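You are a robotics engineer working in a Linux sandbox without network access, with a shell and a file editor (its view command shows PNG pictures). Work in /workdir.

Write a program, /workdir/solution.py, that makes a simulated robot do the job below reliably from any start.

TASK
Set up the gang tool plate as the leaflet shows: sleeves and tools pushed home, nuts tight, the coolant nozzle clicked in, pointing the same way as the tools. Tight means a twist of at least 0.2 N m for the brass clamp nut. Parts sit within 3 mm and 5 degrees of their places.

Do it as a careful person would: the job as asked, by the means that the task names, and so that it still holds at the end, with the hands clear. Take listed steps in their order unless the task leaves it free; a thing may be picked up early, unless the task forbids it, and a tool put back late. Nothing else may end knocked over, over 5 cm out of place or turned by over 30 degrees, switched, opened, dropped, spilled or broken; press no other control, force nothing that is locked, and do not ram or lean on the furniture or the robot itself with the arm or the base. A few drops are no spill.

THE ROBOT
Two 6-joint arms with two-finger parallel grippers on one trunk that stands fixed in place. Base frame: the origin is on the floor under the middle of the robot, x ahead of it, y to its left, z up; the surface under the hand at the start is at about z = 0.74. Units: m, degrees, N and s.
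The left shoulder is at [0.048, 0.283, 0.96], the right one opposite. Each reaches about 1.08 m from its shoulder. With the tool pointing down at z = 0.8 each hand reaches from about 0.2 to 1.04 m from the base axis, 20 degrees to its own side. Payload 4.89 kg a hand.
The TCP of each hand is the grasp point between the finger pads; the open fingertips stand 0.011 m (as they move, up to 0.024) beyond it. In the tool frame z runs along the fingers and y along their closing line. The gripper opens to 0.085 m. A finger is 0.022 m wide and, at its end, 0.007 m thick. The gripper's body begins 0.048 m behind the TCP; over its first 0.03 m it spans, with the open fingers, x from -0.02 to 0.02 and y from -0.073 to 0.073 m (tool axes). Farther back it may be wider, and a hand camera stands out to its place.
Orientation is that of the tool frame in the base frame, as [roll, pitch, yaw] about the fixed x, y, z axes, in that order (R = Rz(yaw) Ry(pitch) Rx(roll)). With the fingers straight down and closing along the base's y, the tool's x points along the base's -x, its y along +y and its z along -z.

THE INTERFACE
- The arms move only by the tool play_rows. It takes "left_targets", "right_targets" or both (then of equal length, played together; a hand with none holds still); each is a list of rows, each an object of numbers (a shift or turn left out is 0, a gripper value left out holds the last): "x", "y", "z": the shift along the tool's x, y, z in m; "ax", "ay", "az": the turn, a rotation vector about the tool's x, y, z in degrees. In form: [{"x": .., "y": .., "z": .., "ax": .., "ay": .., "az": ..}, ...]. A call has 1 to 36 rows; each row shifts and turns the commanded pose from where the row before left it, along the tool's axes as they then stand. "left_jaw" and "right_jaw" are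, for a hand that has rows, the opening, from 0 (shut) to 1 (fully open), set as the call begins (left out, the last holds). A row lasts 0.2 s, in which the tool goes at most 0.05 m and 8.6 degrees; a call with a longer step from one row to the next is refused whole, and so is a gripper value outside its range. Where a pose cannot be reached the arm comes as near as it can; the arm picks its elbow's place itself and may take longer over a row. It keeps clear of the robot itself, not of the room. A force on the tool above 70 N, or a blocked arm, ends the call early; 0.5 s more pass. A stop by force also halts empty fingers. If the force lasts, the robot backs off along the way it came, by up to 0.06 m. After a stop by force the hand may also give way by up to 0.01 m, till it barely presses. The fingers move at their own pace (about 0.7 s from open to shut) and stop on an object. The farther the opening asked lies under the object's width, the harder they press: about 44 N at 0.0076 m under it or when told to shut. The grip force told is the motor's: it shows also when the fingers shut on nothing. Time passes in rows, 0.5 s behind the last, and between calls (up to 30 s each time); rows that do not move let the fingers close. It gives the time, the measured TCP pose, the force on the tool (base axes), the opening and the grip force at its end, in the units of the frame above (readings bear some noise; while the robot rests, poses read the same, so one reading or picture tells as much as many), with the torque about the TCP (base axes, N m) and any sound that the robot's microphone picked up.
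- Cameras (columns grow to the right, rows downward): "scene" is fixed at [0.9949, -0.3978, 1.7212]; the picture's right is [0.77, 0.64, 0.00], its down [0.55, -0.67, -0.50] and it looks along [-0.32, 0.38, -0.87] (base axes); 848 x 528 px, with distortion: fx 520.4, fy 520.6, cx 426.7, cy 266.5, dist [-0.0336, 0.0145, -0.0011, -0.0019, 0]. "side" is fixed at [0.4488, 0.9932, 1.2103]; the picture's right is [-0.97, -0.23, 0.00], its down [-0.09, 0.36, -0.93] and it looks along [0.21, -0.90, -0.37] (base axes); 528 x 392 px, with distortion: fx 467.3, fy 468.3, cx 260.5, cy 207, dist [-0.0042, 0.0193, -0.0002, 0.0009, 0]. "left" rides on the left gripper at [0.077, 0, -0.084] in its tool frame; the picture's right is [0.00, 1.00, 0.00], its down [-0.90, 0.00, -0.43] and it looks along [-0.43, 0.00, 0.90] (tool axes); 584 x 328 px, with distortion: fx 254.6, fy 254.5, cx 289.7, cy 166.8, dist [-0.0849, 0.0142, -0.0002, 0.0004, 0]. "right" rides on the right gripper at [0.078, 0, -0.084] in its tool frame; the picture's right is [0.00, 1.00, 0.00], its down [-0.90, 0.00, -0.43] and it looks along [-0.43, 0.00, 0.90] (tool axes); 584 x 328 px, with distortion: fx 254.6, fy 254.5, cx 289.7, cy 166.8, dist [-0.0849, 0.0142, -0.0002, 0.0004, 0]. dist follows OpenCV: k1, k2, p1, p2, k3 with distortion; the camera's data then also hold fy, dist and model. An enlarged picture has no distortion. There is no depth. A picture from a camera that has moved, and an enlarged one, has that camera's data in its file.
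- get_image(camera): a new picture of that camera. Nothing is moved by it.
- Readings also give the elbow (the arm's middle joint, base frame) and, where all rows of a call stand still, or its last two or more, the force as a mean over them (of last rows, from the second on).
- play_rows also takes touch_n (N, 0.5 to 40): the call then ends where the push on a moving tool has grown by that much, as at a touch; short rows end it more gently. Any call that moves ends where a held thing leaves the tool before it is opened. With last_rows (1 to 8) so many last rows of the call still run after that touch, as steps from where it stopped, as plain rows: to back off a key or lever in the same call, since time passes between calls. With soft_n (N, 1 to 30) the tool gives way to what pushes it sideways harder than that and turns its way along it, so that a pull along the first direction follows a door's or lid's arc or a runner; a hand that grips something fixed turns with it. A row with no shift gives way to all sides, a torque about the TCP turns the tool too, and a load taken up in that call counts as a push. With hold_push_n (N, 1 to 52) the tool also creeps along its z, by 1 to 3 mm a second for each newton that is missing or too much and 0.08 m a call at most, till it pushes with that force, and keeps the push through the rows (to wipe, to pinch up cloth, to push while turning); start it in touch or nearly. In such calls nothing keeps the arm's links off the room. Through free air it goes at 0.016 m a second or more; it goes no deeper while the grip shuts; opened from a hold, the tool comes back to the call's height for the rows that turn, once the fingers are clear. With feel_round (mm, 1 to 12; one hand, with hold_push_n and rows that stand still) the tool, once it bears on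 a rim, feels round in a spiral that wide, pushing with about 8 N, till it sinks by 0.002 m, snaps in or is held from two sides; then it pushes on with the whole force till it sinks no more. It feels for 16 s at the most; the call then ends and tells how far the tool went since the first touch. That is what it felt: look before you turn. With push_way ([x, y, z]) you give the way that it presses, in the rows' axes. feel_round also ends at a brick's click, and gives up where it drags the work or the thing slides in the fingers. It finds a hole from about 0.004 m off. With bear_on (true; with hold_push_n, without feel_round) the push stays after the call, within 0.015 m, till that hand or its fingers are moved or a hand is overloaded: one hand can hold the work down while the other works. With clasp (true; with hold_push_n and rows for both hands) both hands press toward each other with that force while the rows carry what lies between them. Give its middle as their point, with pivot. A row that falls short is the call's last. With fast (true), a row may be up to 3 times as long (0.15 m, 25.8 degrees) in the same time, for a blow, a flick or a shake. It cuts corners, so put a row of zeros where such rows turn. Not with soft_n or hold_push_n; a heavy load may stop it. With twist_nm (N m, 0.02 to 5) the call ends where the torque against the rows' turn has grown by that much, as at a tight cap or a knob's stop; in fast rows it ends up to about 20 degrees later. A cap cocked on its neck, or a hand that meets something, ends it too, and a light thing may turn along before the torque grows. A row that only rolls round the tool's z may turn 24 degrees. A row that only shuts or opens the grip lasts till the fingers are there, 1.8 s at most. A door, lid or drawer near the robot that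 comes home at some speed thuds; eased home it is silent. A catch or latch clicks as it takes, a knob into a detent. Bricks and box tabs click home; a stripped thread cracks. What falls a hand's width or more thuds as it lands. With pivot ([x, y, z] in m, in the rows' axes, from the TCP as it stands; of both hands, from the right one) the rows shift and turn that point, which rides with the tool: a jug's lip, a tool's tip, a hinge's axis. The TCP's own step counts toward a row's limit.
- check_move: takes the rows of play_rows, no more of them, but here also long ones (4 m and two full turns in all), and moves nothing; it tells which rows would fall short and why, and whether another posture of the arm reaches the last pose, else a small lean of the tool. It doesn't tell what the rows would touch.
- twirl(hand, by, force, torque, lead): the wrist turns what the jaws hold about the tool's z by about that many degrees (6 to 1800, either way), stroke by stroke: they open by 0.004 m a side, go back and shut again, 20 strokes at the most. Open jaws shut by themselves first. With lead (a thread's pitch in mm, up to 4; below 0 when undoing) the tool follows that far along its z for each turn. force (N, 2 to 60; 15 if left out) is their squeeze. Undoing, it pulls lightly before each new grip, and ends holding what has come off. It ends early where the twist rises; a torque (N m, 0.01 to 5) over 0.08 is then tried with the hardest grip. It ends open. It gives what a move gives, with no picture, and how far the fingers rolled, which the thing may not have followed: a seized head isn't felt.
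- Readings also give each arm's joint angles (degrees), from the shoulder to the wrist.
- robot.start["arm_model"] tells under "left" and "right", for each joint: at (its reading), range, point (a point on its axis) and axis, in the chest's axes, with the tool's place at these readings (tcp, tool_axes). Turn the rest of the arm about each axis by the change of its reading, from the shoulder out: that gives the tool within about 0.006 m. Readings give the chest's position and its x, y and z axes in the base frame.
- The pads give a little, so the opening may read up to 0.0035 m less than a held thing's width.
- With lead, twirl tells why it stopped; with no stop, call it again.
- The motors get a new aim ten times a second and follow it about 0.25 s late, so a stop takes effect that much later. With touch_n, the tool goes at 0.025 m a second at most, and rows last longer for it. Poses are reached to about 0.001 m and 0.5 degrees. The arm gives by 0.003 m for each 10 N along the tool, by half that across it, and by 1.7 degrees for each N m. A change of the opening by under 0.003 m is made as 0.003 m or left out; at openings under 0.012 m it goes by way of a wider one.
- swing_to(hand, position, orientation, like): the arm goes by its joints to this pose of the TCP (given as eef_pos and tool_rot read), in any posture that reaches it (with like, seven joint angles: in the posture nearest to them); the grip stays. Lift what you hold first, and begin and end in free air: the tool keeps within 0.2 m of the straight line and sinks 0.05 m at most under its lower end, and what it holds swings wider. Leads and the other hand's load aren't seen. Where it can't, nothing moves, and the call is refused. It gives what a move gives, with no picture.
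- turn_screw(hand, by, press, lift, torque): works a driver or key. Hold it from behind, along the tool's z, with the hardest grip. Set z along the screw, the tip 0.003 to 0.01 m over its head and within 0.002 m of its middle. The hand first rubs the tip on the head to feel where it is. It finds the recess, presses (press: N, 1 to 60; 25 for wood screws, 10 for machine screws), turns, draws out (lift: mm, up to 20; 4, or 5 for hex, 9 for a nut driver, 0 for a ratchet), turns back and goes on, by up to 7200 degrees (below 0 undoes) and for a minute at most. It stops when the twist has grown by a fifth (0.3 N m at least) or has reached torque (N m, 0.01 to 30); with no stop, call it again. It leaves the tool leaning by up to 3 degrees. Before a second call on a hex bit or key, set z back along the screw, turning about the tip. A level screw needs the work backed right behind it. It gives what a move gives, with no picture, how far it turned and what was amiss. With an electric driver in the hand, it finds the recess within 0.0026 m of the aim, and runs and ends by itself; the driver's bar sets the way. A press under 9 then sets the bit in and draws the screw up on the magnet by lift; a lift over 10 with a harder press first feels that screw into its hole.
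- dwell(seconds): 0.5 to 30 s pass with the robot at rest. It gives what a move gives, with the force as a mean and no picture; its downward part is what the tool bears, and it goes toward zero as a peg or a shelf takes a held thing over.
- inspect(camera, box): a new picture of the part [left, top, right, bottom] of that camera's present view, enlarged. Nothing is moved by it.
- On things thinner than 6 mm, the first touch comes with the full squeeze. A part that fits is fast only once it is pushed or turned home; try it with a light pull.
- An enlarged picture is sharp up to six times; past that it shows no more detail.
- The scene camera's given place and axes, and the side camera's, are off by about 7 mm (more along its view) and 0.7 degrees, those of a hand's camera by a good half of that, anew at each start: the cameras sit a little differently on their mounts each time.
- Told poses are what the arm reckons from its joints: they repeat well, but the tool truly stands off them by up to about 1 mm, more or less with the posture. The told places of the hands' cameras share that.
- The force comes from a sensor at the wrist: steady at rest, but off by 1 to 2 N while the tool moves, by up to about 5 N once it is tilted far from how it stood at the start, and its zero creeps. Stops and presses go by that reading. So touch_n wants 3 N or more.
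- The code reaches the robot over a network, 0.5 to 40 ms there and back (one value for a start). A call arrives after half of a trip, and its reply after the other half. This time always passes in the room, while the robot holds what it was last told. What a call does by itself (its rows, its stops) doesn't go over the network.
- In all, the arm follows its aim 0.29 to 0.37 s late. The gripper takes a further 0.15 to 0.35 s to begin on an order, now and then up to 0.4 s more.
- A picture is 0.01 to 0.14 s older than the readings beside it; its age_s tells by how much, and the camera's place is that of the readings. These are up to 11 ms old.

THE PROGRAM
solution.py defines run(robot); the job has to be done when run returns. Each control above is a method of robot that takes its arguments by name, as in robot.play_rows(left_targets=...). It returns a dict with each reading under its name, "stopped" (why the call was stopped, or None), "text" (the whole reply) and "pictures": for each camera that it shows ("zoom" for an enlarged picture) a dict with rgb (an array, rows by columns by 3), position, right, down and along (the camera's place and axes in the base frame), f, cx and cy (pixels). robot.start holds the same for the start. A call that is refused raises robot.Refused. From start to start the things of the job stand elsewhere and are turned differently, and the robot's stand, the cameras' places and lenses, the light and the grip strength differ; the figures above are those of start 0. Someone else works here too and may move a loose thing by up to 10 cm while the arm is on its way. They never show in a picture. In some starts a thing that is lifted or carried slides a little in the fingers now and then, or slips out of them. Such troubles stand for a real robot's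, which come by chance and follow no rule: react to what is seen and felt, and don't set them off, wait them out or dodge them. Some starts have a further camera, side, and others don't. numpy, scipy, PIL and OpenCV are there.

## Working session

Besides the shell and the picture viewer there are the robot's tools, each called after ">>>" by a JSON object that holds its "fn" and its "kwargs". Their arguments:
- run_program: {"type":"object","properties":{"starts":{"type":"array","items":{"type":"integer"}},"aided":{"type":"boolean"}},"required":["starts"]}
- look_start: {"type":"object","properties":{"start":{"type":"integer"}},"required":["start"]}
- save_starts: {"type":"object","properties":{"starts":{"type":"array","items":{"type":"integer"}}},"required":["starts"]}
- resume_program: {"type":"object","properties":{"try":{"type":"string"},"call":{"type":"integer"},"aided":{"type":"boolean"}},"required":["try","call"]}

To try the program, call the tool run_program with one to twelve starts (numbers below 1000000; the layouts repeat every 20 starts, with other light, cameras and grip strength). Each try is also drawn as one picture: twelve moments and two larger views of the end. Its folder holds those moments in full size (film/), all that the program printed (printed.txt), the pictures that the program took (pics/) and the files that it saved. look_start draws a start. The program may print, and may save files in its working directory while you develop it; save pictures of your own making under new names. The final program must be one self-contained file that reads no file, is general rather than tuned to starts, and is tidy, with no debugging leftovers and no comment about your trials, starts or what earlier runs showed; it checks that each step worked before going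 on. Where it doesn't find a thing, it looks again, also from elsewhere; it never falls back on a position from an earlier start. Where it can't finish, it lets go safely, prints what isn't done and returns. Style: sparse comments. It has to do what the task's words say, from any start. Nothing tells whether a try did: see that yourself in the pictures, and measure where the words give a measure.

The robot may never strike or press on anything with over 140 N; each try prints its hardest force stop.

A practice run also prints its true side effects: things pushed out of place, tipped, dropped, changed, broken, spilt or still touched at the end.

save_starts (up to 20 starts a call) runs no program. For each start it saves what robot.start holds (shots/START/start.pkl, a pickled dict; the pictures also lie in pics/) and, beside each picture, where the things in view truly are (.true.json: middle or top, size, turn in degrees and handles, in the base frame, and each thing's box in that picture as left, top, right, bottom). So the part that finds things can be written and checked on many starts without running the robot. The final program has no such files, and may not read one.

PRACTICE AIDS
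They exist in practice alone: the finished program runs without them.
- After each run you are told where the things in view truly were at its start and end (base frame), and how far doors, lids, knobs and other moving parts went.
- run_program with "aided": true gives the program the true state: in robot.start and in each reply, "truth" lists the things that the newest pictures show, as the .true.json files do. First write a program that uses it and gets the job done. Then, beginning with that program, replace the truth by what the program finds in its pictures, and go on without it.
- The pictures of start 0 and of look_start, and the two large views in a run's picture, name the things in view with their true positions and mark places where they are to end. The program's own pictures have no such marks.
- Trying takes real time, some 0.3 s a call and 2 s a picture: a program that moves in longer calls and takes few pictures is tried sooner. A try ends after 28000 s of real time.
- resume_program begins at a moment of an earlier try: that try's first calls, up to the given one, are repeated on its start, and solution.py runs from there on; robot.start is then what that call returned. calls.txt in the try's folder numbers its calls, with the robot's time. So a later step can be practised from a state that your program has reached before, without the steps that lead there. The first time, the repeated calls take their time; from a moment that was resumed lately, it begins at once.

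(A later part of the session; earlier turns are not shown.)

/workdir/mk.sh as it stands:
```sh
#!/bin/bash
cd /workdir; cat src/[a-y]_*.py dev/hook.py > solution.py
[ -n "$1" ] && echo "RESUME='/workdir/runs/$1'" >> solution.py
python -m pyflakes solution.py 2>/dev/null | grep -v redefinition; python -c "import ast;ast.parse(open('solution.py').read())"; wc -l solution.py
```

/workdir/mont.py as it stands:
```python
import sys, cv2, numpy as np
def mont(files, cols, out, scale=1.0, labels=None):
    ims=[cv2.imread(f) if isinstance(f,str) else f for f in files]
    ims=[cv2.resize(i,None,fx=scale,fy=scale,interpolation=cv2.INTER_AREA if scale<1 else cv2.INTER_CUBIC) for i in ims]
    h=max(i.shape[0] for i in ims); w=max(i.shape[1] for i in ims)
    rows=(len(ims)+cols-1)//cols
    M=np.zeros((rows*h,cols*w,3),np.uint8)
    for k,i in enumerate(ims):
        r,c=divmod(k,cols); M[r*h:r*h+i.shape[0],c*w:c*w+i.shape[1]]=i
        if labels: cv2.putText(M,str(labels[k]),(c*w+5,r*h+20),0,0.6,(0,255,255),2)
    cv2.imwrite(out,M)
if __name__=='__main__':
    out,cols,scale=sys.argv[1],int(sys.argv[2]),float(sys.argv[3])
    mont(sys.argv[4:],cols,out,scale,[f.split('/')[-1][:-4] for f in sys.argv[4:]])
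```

```bash
cd /workdir && cat src/b_vision.py dev/base.py; ./mk.sh
```

```text
# ---------------------------------------------------------------- pictures and edge fitting

def widened(mask, cells):
    disc = cv2.getStructuringElement(cv2.MORPH_ELLIPSE, (2 * cells + 1, 2 * cells + 1))
    return cv2.dilate(mask.astype(np.uint8), disc) > 0


def colours(rgb):
    """Masks of the colours that matter, with the light's cast taken out by way of the green table top."""
    ratio = rgb / rgb[..., 1:2]
    green = (ratio[..., 0] < 0.94) & (ratio[..., 0] > 0.68) & (abs(ratio[..., 2] - 0.9) < 0.1) & (rgb[..., 1] > 70)
    table = np.median(rgb[green], axis=0) if green.mean() > 0.03 else np.array([108.0, 128.0, 114.0])
    hue, saturation, value = cv2.split(cv2.cvtColor((rgb * (np.array([0.84, 1.0, 0.89]) / table)).astype(np.float32),
                                                    cv2.COLOR_RGB2HSV))

    def tint(low, high, least, most=1.1, dimmest=0.3):
        return ((hue - low) % 360 < (high - low) % 360) & (saturation > least) & (saturation < most) & (value > dimmest)

    masks = {"table": tint(105, 180, 0.075, 0.32, 0.5), "gold": tint(35, 66, 0.58), "bronze": tint(12, 35, 0.62),
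             "wood": tint(24, 48, 0.25, 0.6), "red": tint(335, 10, 0.55, dimmest=0.25),
             "blue": tint(200, 250, 0.5, dimmest=0.25), "green": tint(105, 175, 0.45, dimmest=0.25)}
    masks["dark"] = (value < 0.62) & (saturation < 0.42) & ~masks["table"]
    masks["pale"] = (value >= 0.62) & (saturation < 0.25) & ~masks["table"]
    return masks


class View:
    """A picture without distortion, with its camera's pose and the hand that is in front of it."""

    def __init__(self, picture, correction=None, tool=None, width=OPEN):
        rgb = np.ascontiguousarray(picture["rgb"])
        self.f, self.centre = float(picture["f"]), np.array([picture["cx"], picture["cy"]], float)
        if "dist" in picture:
            K = np.array([[self.f, 0, self.centre[0]], [0, self.f, self.centre[1]], [0, 0, 1]])
            lens = K.copy()
            lens[1, 1] = picture.get("fy", self.f)
            maps = cv2.initUndistortRectifyMap(lens, np.array(picture["dist"], float), None, K,
                                               rgb.shape[1::-1], cv2.CV_32FC1)
            rgb = cv2.remap(rgb, *maps, cv2.INTER_CUBIC, borderMode=cv2.BORDER_REPLICATE)
        self.rgb, self.size = rgb, np.array(rgb.shape[1::-1])
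        self.smooth, self.blurs = cv2.GaussianBlur(rgb.astype(np.float32), (0, 0), 0.8), {}
        u, _, vt = np.linalg.svd(np.stack([picture[k] for k in ("right", "down", "along")], 1))
        self.told = pose(picture["position"], u @ vt)
        self.T = self.told if correction is None else self.told @ correction
        self.tool, self.width = tool, width
        self.screen = Shape() if tool is None else Shape().add(finger_shape(width), tool)

    @property
    def eye(self):
        return self.T[:3, 3]

    def own_hand(self):
        return self.covered(finger_shape(self.width).box((0, 0, -66), (40, 146, 36)), self.tool, 5)

    def carries(self, shape, T):
        """Counts a held part as a piece of the hand."""
        self.screen.add(shape, T, edges=False)
        self.own_hand |= self.covered(shape, T, 6)

    def masks(self):
        return colours(self.smooth + 1)

    def bare(self):
        return (self.masks["table"] | self.masks["wood"]).astype(np.float32)

    def blurred(self, sigma):
        sigma = round(2 * sigma) / 2
        if sigma not in self.blurs:
            self.blurs[sigma] = cv2.GaussianBlur(self.smooth, (0, 0), sigma)
        return self.blurs[sigma]

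    def project(self, P):
        C = (np.atleast_2d(P) - self.eye) @ self.T[:3, :3]
        return self.f * C[:, :2] / np.maximum(C[:, 2:], 1e-3) + self.centre

    def on_level(self, uv, z):
        uv = np.atleast_2d(uv)
        d = np.c_[(uv - self.centre) / self.f, np.ones(len(uv))] @ self.T[:3, :3].T
        return self.eye + d * ((z - self.eye[2]) / np.minimum(d[:, 2:], -1e-3))

    def inside(self, uv, margin=3):
        return ((uv >= margin) & (uv <= self.size - 1 - margin)).all(-1)

    def sample(self, uv, image=None):
        uv = np.asarray(uv, np.float32)
        grid = uv.reshape(len(uv), -1, 2)
        values = cv2.remap(self.smooth if image is None else image, grid, None, cv2.INTER_LINEAR,
                           borderMode=cv2.BORDER_REPLICATE)
        return values.reshape(uv.shape[:-1] + values.shape[2:])

    def covered(self, shape, T, grow=0):
        """The pixels that a shape covers."""
        mask = np.zeros(self.rgb.shape[:2], np.uint8)
        for corners in shape.corners():
            P = apply(T, corners)
            P = P[(P - self.eye) @ self.T[:3, 2] > 0.01]
            if len(P) > 2:
                cv2.fillConvexPoly(mask, cv2.convexHull(np.round(self.project(P)).astype(np.int32)), 1)
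        return widened(mask, grow)

    def outline(self, shape, T, screen=None, own_hand=True):
        """The shape's visible edge points: in the room, in the picture, their normals and weights."""
        P, tangent, outer = shape.visible(apply(inv(T), self.eye))
        P, tangent = apply(T, P), tangent @ T[:3, :3].T
        uv = self.project(P)
        keep = self.inside(uv)
        if own_hand:
            keep &= ~self.screen.hides(self.eye, P, 0.0004)
        if screen is not None:
            keep &= ~screen.hides(self.eye, P, -0.0003)
        P, uv = P[keep], uv[keep]
        t = self.project(P + 1e-4 * tangent[keep]) - uv
        length = np.linalg.norm(t, axis=1) + 1e-9
        face_on = np.minimum(1, length * np.linalg.norm(P - self.eye, axis=1) / (1e-4 * self.f))
        return P, uv, np.c_[-t[:, 1], t[:, 0]] / length[:, None], np.where(outer[keep], 1.0, 0.5) * face_on

    def steps(self, uv, normal, offsets):
        """How sharply the colour changes across each edge point, at these offsets from it."""
        along = np.c_[normal[:, 1], -normal[:, 0]]
        at = uv[:, None] + offsets[None, :, None] * normal[:, None]
        change = sum(self.sample(at + k * along[:, None] + 0.7 * normal[:, None])
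                     - self.sample(at + k * along[:, None] - 0.7 * normal[:, None]) for k in (-1.5, 0, 1.5))
        return np.linalg.norm(change, axis=-1) / 3

    def match(self, uv, normal, reach):
        """The offset from each point to the likeliest edge, and how clear that edge is (0 to 1)."""
        offsets = np.arange(-np.ceil(reach) - 0.5, np.ceil(reach) + 0.6, 0.5)
        g = self.steps(uv, normal, offsets)
        peak = (g[:, 1:-1] >= g[:, 2:]) & (g[:, 1:-1] > g[:, :-2])
        merit = peak * np.minimum(g[:, 1:-1], 40) * np.exp(-(offsets[1:-1] / reach) ** 2)
        i, k = np.arange(len(g)), merit.argmax(1) + 1
        a, b, c = g[i, k - 1], g[i, k], g[i, k + 1]
        offset = offsets[k] + np.clip(0.25 * (a - c) / np.minimum(a - 2 * b + c, -1e-6), -0.3, 0.3)
        return offset, np.clip((b - 3) / 8, 0, 1) * peak.any(1)

    def slopes(self, P, normal):
        """How the picture of each point moves along its normal as the point moves in the room."""
        C = (P - self.eye) @ self.T[:3, :3]
        g = np.c_[normal, -(normal * C[:, :2]).sum(1) / C[:, 2]] * (self.f / C[:, 2:])
        return g @ self.T[:3, :3].T


def edge_terms(view, shape, T, reach, screen=None, own_hand=True):
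    """Points, slopes, offsets and weights of the shape's edges in one view; reach is in metres."""
    P, uv, normal, weight = view.outline(shape, T, screen, own_hand)
    if len(P) < 3:
        return np.zeros((0, 3)), np.zeros((0, 3)), np.zeros(0), np.zeros(0), 0.0, 0.0
    scale = view.f / np.linalg.norm(P - view.eye, axis=1).mean()
    pixels = max(2.0, reach * scale)
    offset, clear = view.match(uv, normal, pixels)
    agree = (weight * clear * (abs(offset) < max(1.0, 0.0003 * scale))).sum()
    return (P, view.slopes(P, normal), offset, weight * clear / (1 + (offset / (0.3 * pixels)) ** 2) ** 2,
            agree, weight.sum())


def nudged(T, step):
    return pose(T[:3, 3] + step[:3], Rotation.from_rotvec(step[3:]).as_matrix() @ T[:3, :3])


def difference(A, B):
    return np.r_[A[:3, 3] - B[:3, 3], Rotation.from_matrix(A[:3, :3] @ B[:3, :3].T).as_rotvec()]


def stiffness(slack, frame=None):
    """The weight of a prior, from its slack: mm along and degrees about the frame's axes."""
    R = np.kron(np.eye(2), np.eye(3) if frame is None else frame)
    return R @ np.diag(np.r_[np.array(slack[:3]) * MM, np.radians(slack[3:])] ** -2.0) @ R.T


def fit(views, shape, T, slack, frame=None, reach=0.003, screen=None, prior=None, own_hand=True):
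    """Moves a shape onto the edges in the views; gives its pose and the share of edges that agree."""
    prior, K = T if prior is None else prior, stiffness(slack, frame)
    agree = total = 0.0
    for r in np.r_[np.geomspace(reach, 0.0005, 6), 0.0005, 0.0005]:
        H, b, agree, total = K.copy(), K @ difference(prior, T), 0.0, 0.0
        for view in views:
            P, g, offset, weight, a, n = edge_terms(view, shape, T, r, screen, own_hand)
            J = np.c_[g, np.cross(P - T[:3, 3], g)]
            H += J.T @ (J * weight[:, None])
            b += J.T @ (offset * weight)
            agree, total = agree + a, total + n
        T = nudged(T, np.linalg.solve(H, b))
    return T, agree / max(total, 15)


def grid(*spans):
    """All shifts made of steps along the given (direction, radius, step)."""
    shifts = np.zeros((1, 3))
    for direction, radius, step in spans:
        ticks = np.arange(-round(radius / step), round(radius / step) + 1) * step
        shifts = (shifts[:, None] + ticks[None, :, None] * direction).reshape(-1, 3)
    return shifts


def slide(view, shape, T, shifts, step, screen=None, own_hand=True):
    """The shift of a shape that lays it best on the picture's edges, and how well it does."""
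    P, uv, normal, weight = view.outline(shape, T, screen, own_hand)
    if len(P) < 8:
        return T, 0.0
    keep = slice(None, None, len(P) // 120 + 1)
    P, normal, weight = P[keep], normal[keep], weight[keep]
    span = max(1.0, 0.7 * step * view.f / np.linalg.norm(P.mean(0) - view.eye))
    blur = view.blurred(0.7 * span)
    at = view.project((P[None] + shifts[:, None]).reshape(-1, 3)).reshape(len(shifts), -1, 2)
    g = np.linalg.norm(view.sample(at + span * normal, blur) - view.sample(at - span * normal, blur), axis=-1)
    merit = np.sqrt(np.minimum(g, 60)) @ weight / weight.sum()
    return shifted(T, shifts[merit.argmax()]), merit.max()


def calibrate(views):
    """The camera's true place on the hand, from views of the finger pads; None if they aren't made out."""
    marks = []
    for view in views:
        view.T, shape, R = view.told, pad_shape(view.width), view.told[:3, :3]
        shifts = grid((R[:, 0], 0.011, 0.001), (R[:, 1], 0.011, 0.001), (R[:, 2], 0.014, 0.002))
        T = slide(view, shape, view.tool, shifts, 0.001, own_hand=False)[0]
        T, score = fit([view], shape, T, (3, 3, 3, 0.5, 0.5, 0.5), reach=0.001, own_hand=False)
        if score > 0.75:
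            P, uv, normal, weight = view.outline(shape, T, None, False)
            offset, clear = view.match(uv, normal, 2.0)
            marks.append((view, apply(view.tool @ inv(T), P), uv + offset[:, None] * normal, normal,
                          weight * clear / (1 + offset ** 2) ** 2))
    if len(marks) < 2:
        return None
    K, correction = stiffness((4, 4, 4, 0.4, 0.4, 0.4)), np.eye(4)
    for spread in (60, 20, 5, 2, 1, 1):
        H, b = K.copy(), K @ difference(np.eye(4), correction)
        for view, P, uv, normal, weight in marks:
            view.T, R = view.told @ correction, view.told[:3, :3]
            g, offset = view.slopes(P, normal), ((uv - view.project(P)) * normal).sum(1)
            weight = weight / (1 + (offset / spread) ** 2)
            J = np.c_[-g @ R, -np.cross(P - view.eye, g) @ R]
            H += J.T @ (J * weight[:, None])
            b += J.T @ (offset * weight)
        correction = nudged(correction, np.linalg.solve(H, b))
    return correction
import glob, pickle, os, sys
for _f in sorted(glob.glob('/workdir/src/[a-y]_*.py')): exec(compile(open(_f).read(),_f,'exec'))
sys.path.insert(0,'/workdir')
from mont import mont
def load_view(name):
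    v=View.__new__(View); v.__dict__.update(pickle.load(open(name,'rb')))
    if v.rgb.ndim<3: v.rgb=cv2.imdecode(v.rgb,1)
    v.smooth=cv2.GaussianBlur(v.rgb.astype(np.float32),(0,0),0.8)
    v.blurs={}; v.screen=Shape() if v.tool is None else Shape().add(finger_shape(v.width),v.tool)
    return v
def overlay(view,items,name=None,k=1,screen=None,own_hand=True):
    im=cv2.resize(view.rgb[...,::-1],None,fx=k,fy=k,interpolation=cv2.INTER_CUBIC).copy()
    for shape,T in items:
        for u,v in view.outline(shape,T,screen,own_hand)[1]:
            cv2.circle(im,(int(((u+.5)*k-.5)*16),int(((v+.5)*k-.5)*16)),10,(255,0,255),-1,cv2.LINE_AA,4)
    if name: cv2.imwrite(name,im)
    return im
def fmt(T): return str(np.round(T[:3,3]*1e3,1))+str(np.round(Rotation.from_matrix(T[:3,:3]).as_euler('xyz',degrees=True),1))
np.set_printoptions(suppress=True,linewidth=200)
LOG=lambda *a,**k:None
2006 solution.py
```

>>> {"fn": "run_program", "kwargs": {"starts": [17,3,7]}}

```text
start 17: the program ran to its end; ended at 2139 s after 1394 calls; force stops 0; side effects: none; picture: runs/015_start17/film.png
truly, at the start (base frame, m): gang tool plate middle [0.713, -0.036, 0.775], turned -91.0 degrees; split tool holder middle [0.511, 0.062, 0.76], turned 65.0 degrees; bronze reducing sleeve middle [0.768, -0.26, 0.77], turned -90.0 degrees; red bar stop middle [0.639, -0.371, 0.77], turned -90.0 degrees; split tool holder middle [0.431, 0.208, 0.76], turned -27.0 degrees; bronze reducing sleeve middle [0.768, -0.316, 0.77], turned -90.0 degrees; yellow center drill middle [0.641, -0.259, 0.77], turned -90.0 degrees; split tool holder middle [0.643, 0.259, 0.76], turned 122.0 degrees; bronze reducing sleeve middle [0.768, -0.372, 0.77], turned -90.0 degrees; blue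 twist drill middle [0.629, -0.427, 0.77], turned -90.0 degrees; split tool holder middle [0.507, 0.192, 0.76], turned -158.0 degrees; bronze reducing sleeve middle [0.767, -0.428, 0.77], turned -90.0 degrees; green countersink middle [0.639, -0.315, 0.77], turned -90.0 degrees; brass clamp nut middle [0.62, -0.075, 0.748], turned -126.0 degrees; brass clamp nut middle [0.512, -0.167, 0.748], turned -75.0 degrees; brass clamp nut middle [0.666, 0.192, 0.748], turned 3.0 degrees
truly, at the end (base frame, m): gang tool plate middle [0.713, -0.037, 0.775], turned -91.0 degrees; split tool holder middle [0.716, 0.081, 0.776], turned -92.0 degrees; bronze reducing sleeve middle [0.707, 0.088, 0.778], turned -92.0 degrees; red bar stop middle [0.676, 0.089, 0.777], turned -91.0 degrees; split tool holder middle [0.713, -0.051, 0.776], turned -92.0 degrees; bronze reducing sleeve middle [0.706, 0.022, 0.778], turned -92.0 degrees; yellow center drill middle [0.676, 0.022, 0.777], turned -92.0 degrees; split tool holder middle [0.712, -0.118, 0.776], turned -90.0 degrees; bronze reducing sleeve middle [0.705, -0.044, 0.778], turned -92.0 degrees; blue twist drill middle [0.629, -0.427, 0.77], turned -90.0 degrees; split tool holder middle [0.715, 0.014, 0.776], turned -91.0 degrees; bronze reducing sleeve middle [0.703, -0.111, 0.778], turned -90.0 degrees; green countersink middle [0.639, -0.315, 0.77], turned -90.0 degrees; brass clamp nut middle [0.62, -0.075, 0.748], turned -126.0 degrees; brass clamp nut middle [0.512, -0.167, 0.748], turned -75.0 degrees; brass clamp nut middle [0.666, 0.192, 0.748], turned 3.0 degrees
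solution.py:1986: UserWarning: Gimbal lock detected. Setting third angle to zero since it is not possible to uniquely determine all angles.
  print(n,'c%d t%.0f'%(DBG['calls'],job.rig.last['t']),tag,*[_txt(x) for x in a],file=LOGF,flush=True)
Not done: blue 3, green 4, nut 1, nut 2, nut 3, nut 4, nozzle 1
calls 1394 t 2139.4 real 3626 fail {'hol0': 0.3, 'blu2': 9}

start 3: the program ran to its end; ended at 1953 s after 1289 calls; force stops 0; side effects: none; picture: runs/015_start3/film.png
truly, at the start (base frame, m): gang tool plate middle [0.831, 0.15, 0.775], turned -96.0 degrees; split tool holder middle [0.569, 0.144, 0.76], turned -25.0 degrees; bronze reducing sleeve middle [0.869, -0.26, 0.77], turned -113.0 degrees; red bar stop middle [0.706, -0.313, 0.77], turned -113.0 degrees; split tool holder middle [0.552, 0.237, 0.76], turned -170.0 degrees; bronze reducing sleeve middle [0.847, -0.312, 0.77], turned -113.0 degrees; yellow center drill middle [0.751, -0.21, 0.77], turned -113.0 degrees; split tool holder middle [0.941, 0.253, 0.76], turned 148.0 degrees; bronze reducing sleeve middle [0.825, -0.363, 0.77], turned -113.0 degrees; blue twist drill middle [0.676, -0.361, 0.77], turned -113.0 degrees; split tool holder middle [0.936, 0.182, 0.76], turned 75.0 degrees; bronze reducing sleeve middle [0.803, -0.415, 0.77], turned -113.0 degrees; green countersink middle [0.728, -0.261, 0.77], turned -113.0 degrees; brass clamp nut middle [0.962, 0.369, 0.748], turned 9.0 degrees; brass clamp nut middle [0.771, -0.058, 0.748], turned 101.0 degrees; brass clamp nut middle [0.691, 0.057, 0.748], turned -109.0 degrees
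truly, at the end (base frame, m): gang tool plate middle [0.811, 0.052, 0.775], turned -81.0 degrees; split tool holder middle [0.803, 0.102, 0.776], turned -83.0 degrees; bronze reducing sleeve middle [0.783, 0.173, 0.778], turned -82.0 degrees; red bar stop middle [0.751, 0.169, 0.777], turned -81.0 degrees; split tool holder middle [0.813, 0.037, 0.776], turned -82.0 degrees; bronze reducing sleeve middle [0.793, 0.108, 0.778], turned -82.0 degrees; yellow center drill middle [0.751, -0.21, 0.77], turned -113.0 degrees; split tool holder middle [0.793, 0.167, 0.776], turned -82.0 degrees; bronze reducing sleeve middle [0.803, 0.042, 0.778], turned -81.0 degrees; blue twist drill middle [0.676, -0.361, 0.77], turned -113.0 degrees; split tool holder middle [0.824, -0.028, 0.776], turned -82.0 degrees; bronze reducing sleeve middle [0.813, -0.023, 0.778], turned -82.0 degrees; green countersink middle [0.728, -0.261, 0.77], turned -113.0 degrees; brass clamp nut middle [0.962, 0.369, 0.748], turned 9.0 degrees; brass clamp nut middle [0.746, 0.037, 0.748], turned 103.0 degrees; brass clamp nut middle [0.691, 0.057, 0.748], turned -109.0 degrees
Not done: red 1, yellow 2, blue 3, green 4, nut 1, nut 2, nut 3, nut 4, nozzle 1
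calls 1289 t 1953.3 real 2996 fail {'hol0': 0.3, 'red0': 9}

start 7: the program ran to its end; ended at 3114 s after 1998 calls; force stops 0; side effects: none; picture: runs/015_start7/film.png
truly, at the start (base frame, m): gang tool plate middle [0.759, 0.03, 0.775], turned -95.0 degrees; split tool holder middle [0.658, 0.04, 0.76], turned 29.0 degrees; bronze reducing sleeve middle [0.656, -0.201, 0.77], turned -64.0 degrees; red bar stop middle [0.588, -0.358, 0.77], turned -64.0 degrees; split tool holder middle [0.66, 0.271, 0.76], turned -11.0 degrees; bronze reducing sleeve middle [0.681, -0.252, 0.77], turned -64.0 degrees; yellow center drill middle [0.541, -0.256, 0.77], turned -64.0 degrees; split tool holder middle [0.5, 0.057, 0.76], turned -124.0 degrees; bronze reducing sleeve middle [0.705, -0.302, 0.77], turned -64.0 degrees; blue twist drill middle [0.604, -0.413, 0.77], turned -64.0 degrees; split tool holder middle [0.584, 0.052, 0.76], turned 21.0 degrees; bronze reducing sleeve middle [0.729, -0.353, 0.77], turned -64.0 degrees; green countersink middle [0.565, -0.307, 0.77], turned -64.0 degrees; brass clamp nut middle [0.593, 0.322, 0.748], turned 107.0 degrees; brass clamp nut middle [0.679, 0.445, 0.748], turned -7.0 degrees; brass clamp nut middle [0.797, 0.503, 0.748], turned -141.0 degrees
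truly, at the end (base frame, m): gang tool plate middle [0.759, 0.03, 0.775], turned -95.0 degrees; split tool holder middle [0.771, 0.146, 0.776], turned -96.0 degrees; bronze reducing sleeve middle [0.756, 0.089, 0.778], turned -95.0 degrees; red bar stop middle [0.731, 0.158, 0.777], turned -96.0 degrees; split tool holder middle [0.752, -0.051, 0.776], turned -95.0 degrees; bronze reducing sleeve middle [0.762, 0.154, 0.778], turned -96.0 degrees; yellow center drill middle [0.726, 0.091, 0.777], turned -96.0 degrees; split tool holder middle [0.758, 0.015, 0.776], turned -96.0 degrees; bronze reducing sleeve middle [0.75, 0.023, 0.778], turned -96.0 degrees; blue twist drill middle [0.605, -0.413, 0.77], turned -64.0 degrees; split tool holder middle [0.764, 0.081, 0.776], turned -96.0 degrees; bronze reducing sleeve middle [0.743, -0.043, 0.778], turned -95.0 degrees; green countersink middle [0.565, -0.307, 0.77], turned -64.0 degrees; brass clamp nut middle [0.593, 0.322, 0.748], turned 107.0 degrees; brass clamp nut middle [0.679, 0.445, 0.748], turned -7.0 degrees; brass clamp nut middle [0.797, 0.503, 0.748], turned -141.0 degrees
Not done: blue 3, green 4, nut 1, nut 2, nut 3, nut 4, nozzle 1
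calls 1998 t 3114.3 real 4962 fail {'sle0': 0.6, 'sle2': 0.6, 'red0': 7.6, 'blu2': 9}
```

```bash
cd /workdir; grep -v -E " (plate|identify|gone) " runs/015_start17/log.txt | cut -c1-200 | head -150
```

```text
    c8 t9 calibrate left [-1.3 -1.2  2.7][ 0.3 -0.   0.1]
    c16 t18 calibrate right [ 1.1 -2.9  4.1][ 0.2 -0.3  0.4]
038,039,040,041,042,043,044,045,046,047,048,049 c76 t71 survey {'holder': 1, 'blue': 1, 'nut': 2} [710.6 -37.3 740. ][  0.    0.  -90.8] [849.8 -75.7 740. ][-0.   0.  -2.7] [ 835.1 -845.1  740. ][-0. 
073,074,075,076,077,078,079,080,081,082,083,084,085,086 c121 t130 survey {'blue': 1, 'nut': 2} [709.8 -38.4 740. ][  0.    0.  -91.2] [849.3 -75.5 740. ][-0.   0.  -2.5] [ 839.7 -835.1  740. ][ 0.  0.
    c121 t130 pick ('holder', 0) right 0.144
    c125 t144 moved ('holder', 0) the holder isn't where it was
    c125 t144 pick ('holder', 0) right 0.249
090 c131 t155 near holder 0.924 [ 0.1  0.3 -0.2][0. 0. 0.]
    c137 t163 reach_in 0.000593 None
    c138 t165 closed holder 0.04 [0.3 0.  0.6][ 0.  -0.3  0. ]
091 c141 t172 held holder 0.972 [-0.1  0.   0.3][ 0.  -0.1 -0.1]
093 c143 t174 held holder 0.951 [-0.2 -0.1 -0.1][-0.   0.   0.1]
    c148 t181 entered ('holder', 0) [ 0.5 -0.1 53.5][ 0.3  0.1 -0.1] [ 1.1  0.4 -4.3]
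    c149 t193 felt ('holder', 0) [-4.  -0.2 -0.3][-0.   0.3 -0.1] [ 0.  -0.1 -2.6] elbow: [0.3709, -0.248, 1.1941] / right joints allow a turn about the tool's z of: [50.0, -290.0] / the right tool we
    c150 t194 push ('holder', 0) 6 [-4.  -0.2 -0.3][ 0.1  0.3 -0.1] [ 1.1 -0.1 -2.2] False
    c151 t196 push ('holder', 0) 10 [-4.  -0.1 -0.3][-0.   0.3 -0.1] [ 0.2  0.2 -2.2] False
096 c155 t200 measure ('holder', 0) 0.762 0.822 [-0.2 -0.  -0.4][-0.   0.  -0.1]
    c155 t200 pick ('holder', 1) right 0.15
098 c161 t208 near holder 0.925 [ 0.2  0.1 -0. ][-0.1  0.2  0. ]
    c165 t214 reach_in 0.000184 None
    c166 t217 closed holder 0.04 [-0.2 -0.   0.2][0.  0.1 0. ]
099 c169 t222 held holder 0.927 [0.5 0.3 0. ][ 0. -0.  0.]
101 c171 t224 held holder 0.889 [-0.1 -0.1 -0.1][ 0.  -0.1  0. ]
    c176 t232 entered ('holder', 1) [-0.1  0.2 46.5][ 0.1  0.6 -0.3] [ 0.4  0.3 -4.7]
    c177 t237 push ('holder', 1) 6 [ 0.  -0.1  9.7][ 0.1  0.5 -0.3] [-0.4  0.1 -3. ] False
    c179 t243 push ('holder', 1) 10 [ 0.   0.1 -0.7][-0.1  0.1 -0.1] [-0.3  0.7 -2.1] False
104 c183 t246 measure ('holder', 1) 0.92 0.54 [-0.   0.1 -1.1][-0.2 -0.3  0.1]
    c183 t246 pick ('holder', 2) left 0.138
106 c190 t258 near holder 0.96 [0.  0.1 0.1][-0.1 -0.1 -0. ]
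    c195 t265 reach_in 0.000305 None
    c196 t267 closed holder 0.04 [ 0.1 -0.   0.3][ 0.   0.1 -0. ]
107 c199 t274 held holder 0.918 [ 0.3 -0.1  0.1][ 0.  -0.1 -0.1]
109 c201 t275 held holder 0.905 [0.1 0.2 0.1][ 0.   0.1 -0.1]
    c206 t283 entered ('holder', 2) [-0.1  0.  46.9][-0.   0.2 -0. ] [ 0.   0.  -4.2]
    c207 t288 push ('holder', 2) 6 [ 0.1  0.4 10.2][-0.   0.2 -0. ] [-0.1  0.3 -4.7] False
    c209 t294 push ('holder', 2) 10 [ 0.2  0.2 -0.1][-0.   0.1 -0.1] [-0.8  0.5 -2.1] False
112 c213 t298 measure ('holder', 2) 0.73 0.845 [-0.2  0.1 -0.6][-0.1 -0.1 -0.1]
    c213 t298 pick ('holder', 3) right 0.293
114 c220 t311 near holder 0.917 [ 0.2 -0.4  0.1][-0.   0.1 -0.1]
    c226 t320 reach_in 0.000104 None
    c227 t322 closed holder 0.04 [ 0.4 -0.   0.1][-0.  -0.3  0. ]
115 c230 t329 held holder 0.897 [ 0.4 -0.1  0.1][-0.   0.2 -0. ]
117 c232 t330 held holder 0.915 [-0.1  0.1 -0.2][ 0.  -0.1  0. ]
    c237 t338 entered ('holder', 3) [-0.1  0.3 46.8][ 0.  -0.1 -0.4] [ 0.7  0.8 -4.8]
    c238 t341 push ('holder', 3) 6 [-0.6  0.6 37.4][ 0.  -0.1 -0.4] [ 0.7  0.9 -2.1] False
    c240 t349 push ('holder', 3) 10 [-0.6  0.2  8.7][-0.1  0.2 -0.4] [-0.1  1.6 -4.6] False
    c242 t355 push ('holder', 3) 16 [-0.8  0.3 -0.7][-0.1 -0.1 -0.1] [-6.1  0.8 10.5] False
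120 c246 t360 measure ('holder', 3) 0.858 0.576 [ 0.1  0.1 -0.7][-0.1 -0.2  0. ]
    c246 t360 pick ('sleeve', 0) right 0.0574
122 c252 t367 near sleeve 0.879 [ 0.7 -0.1  0. ][ 0.   0.5 -0.1]
    c256 t373 reach_in -0.000534 stopped in row 7 (right hand): the force on the tool changed by as much as was asked; the commanded pose now lies on the row's line, as far along as the tool got
    c257 t374 closed sleeve 0.0237 [ 0.2 -0.  -0. ][-0. -0.  0.]
123 c260 t380 held sleeve 0.86 [0.1 0.  0. ][0.  0.1 0. ]
125 c262 t384 held sleeve 0.895 [ 0.2 -0.1 -0.1][ 0.  -0.1  0. ]
    c267 t392 entered ('sleeve', 0) [ -0.2  -0.  -25.5][ 0.2 -0.1  0.1] [-0.1  0.7 -0.1]
    c268 t395 push ('sleeve', 0) 6 [-0.5 -0.1 -0.9][ 0.2 -0.1  0.2] [-0.9  1.   0. ] False
    c269 t397 push ('sleeve', 0) 10 [-0.6  0.1 -0.6][ 0.3 -0.   0.1] [-0.7  0.1 -0.6] False
128 c273 t400 measure ('sleeve', 0) 0.907 0.369 [-0.   0.3 -0.2][0.1 0.1 0. ]
    c273 t400 pick ('sleeve', 1) right 0.0629
130 c279 t407 near sleeve 0.823 [ 0.4  0.2 -0.1][ 0.   0.5 -0.1]
    c284 t415 reach_in -0.000372 stopped in row 7 (right hand): the force on the tool changed by as much as was asked; the commanded pose now lies on the row's line, as far along as the tool got
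    c285 t416 closed sleeve 0.0237 [-0.7 -0.   0. ][ 0.  0. -0.]
131 c288 t422 held sleeve 0.861 [ 0.2 -0.1  0. ][-0.   0.1 -0.1]
133 c290 t426 held sleeve 0.865 [-0.   0.5 -0.2][-0.  -0.1 -0.1]
    c295 t433 entered ('sleeve', 1) [ -0.1   0.6 -33.9][0.4 0.1 0.2] [ 0.5  0.2 -0.2]
    c296 t454 felt ('sleeve', 1) [-6.2  0.7  1.2][-0.1  1.2 -2.6] [-5.   4.8 -2.3] ight_grip_width: 0.0213 / right_gripper_force: 39.1 / right_joint angles: [26.1, 48.9, 0.0, 69.7, 116.2, 92.1, 27.2] 
    c297 t455 push ('sleeve', 1) 6 [-6.1  0.4  1. ][-0.3  1.1 -2.7] [-0.6  4.5 -1.3] False
    c298 t456 push ('sleeve', 1) 10 [-6.1  0.4  1. ][ 0.   1.1 -3. ] [-0.6  2.5 -1.7] False
136 c302 t460 measure ('sleeve', 1) 0.809 0.41 [-0.  -0.2 -0.1][-0.1  0.1 -0. ]
    c302 t460 pick ('sleeve', 2) right 0.0559
138 c308 t466 near sleeve 0.828 [ 0.5  0.3 -0. ][0.  0.5 0. ]
    c312 t472 reach_in -0.000602 stopped in row 7 (right hand): the force on the tool changed by as much as was asked; the commanded pose now lies on the row's line, as far along as the tool got
    c313 t474 closed sleeve 0.0237 [-0.4  0.  -0.3][-0.  -0.3  0. ]
139 c316 t480 held sleeve 0.86 [0.6 0.1 0.1][ 0.   0.1 -0. ]
141 c318 t483 held sleeve 0.869 [0.2 0.2 0. ][0.  0.1 0. ]
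    c323 t491 entered ('sleeve', 2) [ -0.2  -0.  -25.7][-0.1 -0.   0.1] [ 0.2 -0.2  0.6]
    c324 t495 push ('sleeve', 2) 6 [-0.4  0.  -2.1][-0.1  0.1  0.1] [-1.   0.6  0.6] False
    c325 t496 push ('sleeve', 2) 10 [-0.5  0.3 -1.9][0.1 0.3 0.1] [-1.4  0.2 -0.2] False
    c326 t498 push ('sleeve', 2) 16 [-0.8  0.5 -1. ][0.3 0.6 0.3] [-1.6  0.2  0.4] False
    c327 t500 push ('sleeve', 2) 24 [-1.7  0.7  0. ][0.3 0.8 0.2] [-4.   1.5  3.2] False
144 c331 t504 measure ('sleeve', 2) 0.842 0.433 [-0.  -0.1  0.2][0.  0.1 0. ]
    c331 t504 pick ('sleeve', 3) right 0.0596
146 c337 t510 near sleeve 0.808 [ 0.4 -0.  -0.1][0.  0.6 0. ]
    c343 t519 reach_in -0.000719 None
    c345 t521 closed sleeve 0.0237 [ 0.3 -0.  -0.2][-0.   0.1  0. ]
147 c348 t527 held sleeve 0.846 [ 0.4 -0.2  0.3][0.  0.3 0.2]
149 c350 t530 held sleeve 0.869 [-0.3  0.1 -0.3][ 0.  -0.2  0.1]
    c355 t539 entered ('sleeve', 3) [ -0.   -0.5 -25.8][-0.4 -0.5 -0.1] [0.2 0.6 0.4]
    c356 t542 push ('sleeve', 3) 6 [-0.7 -0.  -1.8][-0.3 -0.4 -0.1] [-0.6  0.   0.9] False
    c357 t544 push ('sleeve', 3) 10 [-0.4  0.1 -1.4][-0.   0.2 -0.2] [-0.4  0.3  0.3] False
    c358 t545 push ('sleeve', 3) 16 [-0.5  0.4 -1.1][-0.  -0.1 -0.1] [-0.7 -0.1 -0.4] False
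    c359 t547 push ('sleeve', 3) 24 [-1.1  0.5  0.4][-0.   0.4 -0.1] [-1.6  1.5  0.6] False
152 c363 t551 measure ('sleeve', 3) 0.574 0.48 [-0.  -0.2 -0.3][-0.1  0.1 -0. ]
    c363 t551 pick ('red', 0) right 0.0669
154 c369 t557 near red 0.776 [ 0.3 -0.   0. ][0. 0. 0.]
    c375 t565 reach_in -0.000492 stopped in row 6 (right hand): the force on the tool changed by as much as was asked; the commanded pose now lies on the row's line, as far along as the tool got
    c376 t566 closed red 0.0195 [-0.2  0.  -0. ][0.  0.2 0. ]
155 c379 t573 held red 0.697 [ 0.2 -0.1  0. ][ 0.  -0.1  0. ]
157 c381 t577 held red 0.678 [-0.2  0.3  0. ][-0.  -0.1 -0.1]
    c385 t584 entered ('red', 0) [  0.    0.2 -22.4][-0.1 -0.  -0.1] [0.2 1.5 0.4]
    c386 t587 push ('red', 0) 6 [0.1 0.4 0.6][ 0.  -0.  -0.1] [-0.5  0.8  0.2] False
    c387 t588 push ('red', 0) 10 [0.1 0.5 0.6][ 0.1  0.4 -0.2] [-0.4  0.6  0.2] False
160 c391 t592 measure ('red', 0) 0.639 0.63 [0.  0.2 0.1][ 0.1 -0.  -0. ]
    c391 t592 pick ('yellow', 1) right 0.0642
162 c397 t599 near yellow 0.836 [-0.1  0.4  0.1][ 0.   0.  -0.1]
    c401 t604 reach_in -0.000644 stopped in row 6 (right hand): the force on the tool changed by as much as was asked; the commanded pose now lies on the row's line, as far along as the tool got
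    c402 t606 closed yellow 0.0195 [ 0.1 -0.  -0.3][ 0.  -0.1 -0. ]
163 c405 t611 held yellow 0.812 [-0.   0.4 -0. ][ 0.  -0.  -0.3]
165 c407 t615 held yellow 0.662 [ 0.1 -0.4  0. ][-0. -0.  0.]
    c412 t622 entered ('yellow', 1) [ -0.5   0.3 -30.7][-0.3 -0.2  0.2] [0.3 0.2 0.3]
    c413 t642 felt ('yellow', 1) [-3.3 -0.3  1.3][-0.   1.7 -0.1] [-8.7  4.  -1.1] t_grip_width: 0.0192 / right_gripper_force: 39.0 / right_joint angles: [25.4, 47.4, 0.0, 73.0, 118.3, 89.4, 27.2] / r
    c414 t643 push ('yellow', 1) 6 [-3.   0.1  1.4][-0.4  1.8 -0.2] [-0.5  3.9 -1.4] False
    c415 t645 push ('yellow', 1) 10 [-3.   0.1  1.5][-0.3  1.7 -0.4] [-0.7  3.1 -1.4] False
168 c419 t648 measure ('yellow', 1) 0.698 0.749 [ 0.   0.2 -0.1][0.2 0.  0. ]
191,192,193,194,195,196,197,198,199,200,201,202 c462 t694 survey {'blue': 1, 'green': 1, 'nut': 2} [711.3 -37.6 740. ][  0.   0. -91.] [849.5 -83.5 740. ][0.  0.  0.5] [ 840.  -834.2  740. ][ 0.   0. 
225,226,227,228,229,230,231,232,233,234,235,236,237,238 c507 t766 survey {'blue': 1, 'green': 1, 'nut': 2} [712.7 -37.7 740. ][  0.    0.  -91.2] [849.7 -79.4 740. ][-0.  -0.   0.4] [ 839.1 -847.4  74
261,262,263,264,265,266,267,268,269,270,271,272 c551 t829 survey {'blue': 1, 'green': 1, 'nut': 2} [710.6 -37.7 740. ][  0.   0. -91.] [848.6 -81.  740. ][0.  0.  0.1] [ 839.8 -836.   740. ][-0.   0. 
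292,293,294,295,296,297,298,299,300,301,302,303,304,305 c593 t897 survey {'blue': 1, 'nut': 2} [712.5 -37.6 740. ][  0.    0.  -91.3] [849.4 -79.2 740. ][-0.  -0.   0.4] [ 839.6 -835.9  740. ][-0.  0.
328,329,330,331,332,333,334,335,336,337,338,339 c636 t962 survey {'blue': 1, 'green': 1, 'nut': 1} [711.1 -37.7 740. ][  0.   0. -91.] [848.4 -81.4 740. ][0.  0.  0.1] [ 835.  -844.5  740. ][-0.   0. 
359,360,361,362,363,364,365,366,367,368,369,370,371,372 c678 t1030 survey {'blue': 1, 'nut': 2} [712.6 -37.6 740. ][  0.    0.  -91.1] [849.5 -75.3 740. ][-0.   0.  -2.6] [ 839.3 -845.8  740. ][-0.   
397,398,399,400,401,402,403,404,405,406,407,408 c722 t1096 survey {'blue': 1, 'nut': 1} [711.4 -37.5 740. ][  0.   0. -91.] [848.9 -82.7 740. ][0.  0.  0.3] [ 834.7 -844.7  740. ][-0.   0.  -1.5]
425,426,427,428,429,430,431,432,433,434,435,436,437,438 c761 t1167 survey {'blue': 1, 'nut': 2} [712.6 -38.1 740. ][  0.    0.  -91.1] [849.5 -79.2 740. ][-0.  -0.   0.4] [ 839.6 -835.3  740. ][-0.   
461,462,463,464,465,466,467,468,469,470,471,472 c804 t1232 survey {'blue': 1, 'green': 1, 'nut': 1} [710.5 -37.7 740. ][  0.   0. -91.] [848.4 -81.1 740. ][0. 0. 0.] [ 839.9 -836.2  740. ][-0. -0. -3.
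490,491,492,493,494,495,496,497,498,499,500,501,502,503 c844 t1299 survey {'blue': 1, 'nut': 2} [712.5 -37.6 740. ][  0.    0.  -91.1] [849.2 -78.3 740. ][0.  0.  0.2] [ 839.7 -836.   740. ][-0. -0. -
529,530,531,532,533,534,535,536,537,538,539,540 c889 t1364 survey {'blue': 1, 'green': 1, 'nut': 1} [710.9 -37.6 740. ][  0.   0. -91.] [849.3 -82.9 740. ][0.  0.  0.5] [ 835.2 -844.9  740. ][-0.   0.
558,559,560,561,562,563,564,565,566,567,568,569,570,571 c929 t1431 survey {'blue': 1, 'green': 1, 'nut': 2} [712.4 -37.7 740. ][  0.    0.  -91.1] [849.4 -79.3 740. ][-0.  -0.   0.3] [ 839.6 -835.9  7
594,595,596,597,598,599,600,601,602,603,604,605 c972 t1492 survey {'blue': 1, 'green': 1, 'nut': 1} [710.8 -37.5 740. ][  0.   0. -91.] [848.9 -82.5 740. ][0.  0.  0.3] [ 834.9 -844.7  740. ][-0.   0.
626,627,628,629,630,631,632,633,634,635,636,637,638,639 c1014 t1561 survey {'blue': 1, 'nut': 2} [712.8 -37.9 740. ][  0.    0.  -91.1] [848.5 -78.3 740. ][0.  0.  0.1] [ 839.4 -845.5  740. ][-0.   0.
661,662,663,664,665,666,667,668,669,670,671,672 c1056 t1621 survey {'blue': 1, 'nut': 1} [710.6 -37.9 740. ][  0.    0.  -91.1] [849.1 -83.4 740. ][0.  0.  0.5] [ 839.5 -835.7  740. ][ 0. -0. -3.]
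692,693,694,695,696,697,698,699,700,701,702,703,704,705 c1098 t1691 survey {'blue': 1, 'nut': 2} [712.6 -37.6 740. ][  0.    0.  -91.1] [848.  -78.1 740. ][ 0.  0. -0.] [ 839.  -845.2  740. ][ 0.  -0.
    c1104 t1722 trouble ('blue', 2) the left hand didn't get there: None
729,730,731,732,733,734,735,736,737,738,739,740 c1147 t1758 survey {'blue': 1, 'green': 1, 'nut': 1} [710.9 -37.1 740. ][  0.    0.  -91.1] [849.5 -82.9 740. ][0.  0.  0.6] [ 839.6 -834.8  740. ][-0. 
762,763,764,765,766,767,768,769,770,771,772,773,774,775 c1191 t1830 survey {'blue': 1, 'nut': 2} [712.1 -37.6 740. ][  0.    0.  -91.1] [849.4 -79.1 740. ][-0.  -0.   0.3] [ 839.3 -845.5  740. ][ 0.  
    c1220 t1879 recovery the right hand didn't get there: None
811,812,813,814,815,816,817,818,819,820,821,822 c1263 t1917 survey {'blue': 1, 'green': 1, 'nut': 2} [711.  -37.5 740. ][  0.   0. -91.] [848.7 -81.3 740. ][0.  0.  0.2] [ 839.8 -834.2  740. ][ 0. -0.
844,845,846,847,848,849,850,851,852,853,854,855,856,857 c1307 t1986 survey {'blue': 1, 'nut': 2} [712.6 -37.6 740. ][  0.    0.  -91.1] [849.4 -79.2 740. ][-0.  -0.   0.3] [ 839.7 -834.5  740. ][ 0.  
879,880,881,882,883,884,885,886,887,888,889,890 c1349 t2045 survey {'blue': 1, 'green': 1, 'nut': 2} [711.1 -37.3 740. ][  0.    0.  -91.1] [848.9 -81.4 740. ][0.  0.  0.2] [ 840.  -834.8  740. ][ 0. 
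912,913,914,915,916,917,918,919,920,921,922,923,924,925 c1393 t2116 survey {'blue': 1, 'nut': 2} [712.4 -37.6 740. ][  0.    0.  -91.1] [849.9 -79.5 740. ][-0.  -0.   0.4] [ 839.2 -846.2  740. ][-0.  
```

```bash
cd /workdir && grep -E " (identify|gone) " runs/015_start17/log.txt | cut -c1-170 | head -66; grep -E "moved" runs/015_start17/log.txt | head
```

```text
001 c20 t23 identify ['holder'] [0.431 0.204 0.755] holder[431.2 206.7 740. ][ -0.1   0.1 -26.6]0.74 0.951
002 c21 t23 identify ['holder'] [0.505 0.189 0.755] holder[507.4 191.2 740. ][   0.1    0.  -158. ]0.74 0.863
003 c22 t23 identify ['holder'] [0.512 0.057 0.755] holder[511.9  61.6 739.9][-0.  -0.1 65.2]0.74 0.944
004 c25 t26 identify ['holder'] [0.644 0.272 0.755] holder[655.7 276.4 759.9][ 90.1  -0.  -57.7]0.74 0.318
005 c28 t29 identify ['nozzle', 'blue'] [0.853 0.318 0.755] nozzle[794.3 329.2 749.6][ -89.5    7.7 -106. ]0.74 0.338
006 c29 t29 identify ['nut', 'yellow'] [0.806 0.326 0.755] yellow[806.5 325.7 750. ][-175.9   89.9  -13.6]0.74 0.391
007 c32 t33 identify ['nozzle', 'blue'] [0.852 0.314 0.755] nozzle[794.4 329.  749.6][89.4 10.3 72.9]0.74 0.81
008 c35 t35 identify ['green'] [ 0.64  -0.328  0.755] green[ 647.3 -326.3  760. ][179.7  89.6 179. ]0.75 0.411
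009 c36 t35 identify ['sleeve'] [ 0.768 -0.331  0.755] sleeve[ 756.5 -318.1  770. ][-0.2 90.   5.5]C 0.415
010 c37 t35 identify ['sleeve'] [ 0.766 -0.274  0.755] sleeve[ 757.2 -260.2  770. ][179.8  89.9 179.4]C 0.863
011 c38 t35 identify ['nut', 'yellow'] [ 0.64  -0.274  0.755] yellow[ 647.4 -259.8  770. ][-0.1 90.  -0.3]C 0.841
012 c41 t40 identify ['red'] [ 0.647 -0.392  0.755] red[ 651.  -383.3  760.1][179.5  88.8 178.2]0.75 0.484
013 c42 t40 identify ['green'] [ 0.647 -0.332  0.755] green[ 647.1 -315.8  770. ][-178.4   90.  -178.8]C 0.467
014 c43 t40 identify ['nut', 'yellow'] [0.664 0.189 0.755] nut[665.7 191.2 739.9][-0.  0. -0.]0.74 0.885
015 c47 t46 identify ['nozzle', 'blue'] [ 0.645 -0.426  0.755] blue[ 644.8 -427.5  770. ][-0.3 90.  -0.8]C 0.501
016 c48 t46 identify ['red'] [ 0.647 -0.366  0.755] red[ 645.1 -371.5  770. ][-0.5 90.  -1.3]C 0.62
017 c49 t46 identify ['nut', 'yellow'] [ 0.61  -0.426  0.755] nut[ 608.9 -422.9  762.4][ -0.9  90.  -46. ]0.75 0.243
018 c50 t46 identify ['nut', 'yellow'] [ 0.616 -0.083  0.755] nut[618.5 -75.6 739.9][-0.1  0.  -0. ]0.74 0.871
019 c52 t50 gone nut [618.5 -75.6 739.9][-0.1  0.  -0. ]
020 c53 t50 identify ['nozzle', 'blue'] [ 0.637 -0.425  0.755] blue[ 644.8 -425.6  760.1][-0.2 88.6 -0.7]0.75 0.174
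021 c54 t50 identify ['green'] [ 0.637 -0.31   0.755] green[ 646.4 -315.4  770. ][-0.2 90.  -0.6]C 0.69
022 c55 t50 identify ['sleeve'] [ 0.765 -0.426  0.755] sleeve[ 754.6 -428.   770. ][179.8  89.9 179.3]C 0.793
023 c56 t50 identify ['sleeve'] [ 0.765 -0.369  0.755] sleeve[ 755.  -372.1  770. ][179.7  89.9 179.2]C 0.814
024 c57 t50 identify ['sleeve'] [ 0.766 -0.31   0.755] sleeve[ 755.4 -316.2  770. ][179.8  89.9 179.4]C 0.915
025 c58 t50 identify ['nut', 'yellow'] [ 0.511 -0.172  0.755] nut[ 510.  -166.4  739.9][-0. -0.  0.]0.74 0.958
026 c59 t50 identify ['nut', 'yellow'] [ 0.602 -0.425  0.755] nut[ 598.7 -428.9  762.4][-178.5   90.  -114.9]0.75 0.228
027 c64 t59 identify ['nut', 'yellow'] [ 1.138 -0.736  0.755] nut[1123.5 -727.9  762.4][-0.1 90.  35.5]0.75 3.72e-05
028 c65 t59 identify ['nut', 'yellow'] [ 1.141 -0.634  0.755] None 0
029 c67 t62 gone nut [665.7 191.2 739.9][-0.  0. -0.]
030 c68 t62 identify ['nozzle', 'blue'] [ 0.637 -0.44   0.755] blue[ 645.8 -442.5  750.2][179.4  88.5 177.9]0.74 0.287
031 c69 t62 identify ['nut', 'yellow'] [ 0.598 -0.439  0.755] yellow[ 591.3 -427.5  770. ][ -0.8  90.  179.2]C 0.149
032 c70 t62 identify ['nut', 'yellow'] [ 0.606 -0.132  0.755] nut[ 606.9 -130.7  740. ][-0.  0. -0.]0.74 0.473
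033 c71 t62 identify ['nut', 'yellow'] [ 0.619 -0.076  0.755] nut[618.9 -75.4 740. ][0. 0. 0.]0.74 0.474
034 c72 t62 identify ['holder'] [0.643 0.243 0.755] holder[648.8 245.7 740. ][  -0.   -0. -100.]0.74 0.308
035 c74 t71 gone nut [ 510.  -166.4  739.9][-0. -0.  0.]
036 c75 t71 identify ['nut', 'yellow'] [ 0.607 -0.131  0.755] nut[ 606.7 -130.5  739.9][ 0. -0. -0.]0.74 0.773
037 c76 t71 identify ['nut', 'yellow'] [ 0.616 -0.077  0.755] nut[618.2 -75.7 739.9][-0.  0. -0.]0.74 0.811
050 c80 t84 identify ['nut', 'yellow'] [0.663 0.191 0.755] nut[666.1 191.  739.9][0. 0. 0.]0.74 0.897
051 c81 t84 identify ['holder'] [0.644 0.258 0.755] holder[642.8 259.2 739.8][ -0.1   0.1 122. ]0.74 0.935
052 c89 t94 gone green [ 646.4 -315.4  770. ][-0.2 90.  -0.6]
053 c89 t94 gone nut [ 606.7 -130.5  739.9][ 0. -0. -0.]
054 c89 t94 gone nut [618.2 -75.7 739.9][-0.  0. -0.]
055 c89 t94 gone nut [666.1 191.  739.9][0. 0. 0.]
056 c90 t94 identify ['green'] [ 0.638 -0.339  0.755] green[ 647.5 -315.9  770. ][-0.2 90.  -0.5]C 0.691
057 c93 t97 identify ['nut', 'yellow'] [ 0.607 -0.125  0.755] nut[ 608.2 -130.   739.9][ 0.1 -0.  -0. ]0.74 0.92
058 c94 t97 identify ['nut', 'yellow'] [ 0.62  -0.071  0.755] nut[620.5 -75.5 739.9][ 0.1 -0.  -0. ]0.74 0.926
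059 c95 t97 identify ['nut', 'yellow'] [0.666 0.191 0.755] nut[666.2 191.2 739.9][ 0.  0. -0.]0.74 0.825
060 c97 t101 gone nut [ 608.2 -130.   739.9][ 0.1 -0.  -0. ]
061 c98 t101 identify ['nozzle', 'blue'] [ 0.645 -0.446  0.755] blue[ 652.9 -448.3  750.2][178.7  87.1 175.1]0.74 0.546
062 c99 t101 identify ['nut', 'yellow'] [ 0.612 -0.443  0.755] yellow[ 592.8 -429.2  770. ][-175.4   90.     6.3]C 0.222
063 c103 t111 identify ['nut', 'yellow'] [ 0.511 -0.168  0.755] nut[ 509.6 -166.8  739.9][-0.  0. -0.]0.74 0.334
064 c106 t114 identify ['nozzle', 'blue'] [ 0.643 -0.42   0.755] blue[ 648.  -422.1  760.3][179.9  89.  179.9]0.75 0.445
065 c107 t114 identify ['nut', 'yellow'] [ 0.611 -0.421  0.755] nut[ 635.1 -425.9  762.4][179.1  90.  -26.4]0.75 0.211
066 c110 t119 identify ['nut', 'yellow'] [ 1.137 -0.566  0.755] None 0
067 c114 t124 gone nut [666.2 191.2 739.9][ 0.  0. -0.]
068 c116 t127 gone nut [620.5 -75.5 739.9][ 0.1 -0.  -0. ]
069 c117 t127 identify ['nut', 'yellow'] [ 0.509 -0.168  0.755] nut[ 509.8 -167.1  739.9][-0. -0.  0.]0.74 0.752
070 c119 t130 gone nut [ 509.8 -167.1  739.9][-0. -0.  0.]
071 c120 t130 identify ['nut', 'yellow'] [ 0.618 -0.076  0.755] nut[618.8 -75.5 739.9][ 0. -0. -0.]0.74 0.815
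072 c121 t130 identify ['nut', 'yellow'] [0.662 0.189 0.755] nut[664.6 190.6 739.9][-0.  0. -0.]0.74 0.86
087 c123 t144 identify ['holder'] [0.507 0.191 0.76 ] holder[490.5 185.6 760.1][ -90.    -0.  -159.2]0.74 0.398
088 c125 t144 identify ['holder'] [0.463 0.121 0.755] holder[462.  123.4 739.7][   0.1   -0.1 -160.9]0.74 0.833
089 c127 t152 identify ['holder'] [0.512 0.062 0.76 ] holder[510.7  62.1 740. ][ 0.1  0.1 64.9]0.74 0.945
097 c157 t206 identify ['holder'] [0.462 0.123 0.76 ] holder[461.9 123.6 739.5][  -0.    -0.2 -160.9]0.74 0.895
105 c186 t256 identify ['holder'] [0.431 0.207 0.76 ] holder[431.2 207.2 740. ][  0.   -0.1 -26.6]0.74 0.965
113 c216 t309 identify ['holder'] [0.643 0.259 0.76 ] holder[642.4 259.3 739.3][  0.   -0.  122.2]0.74 0.937
    c125 t144 moved ('holder', 0) the holder isn't where it was
```

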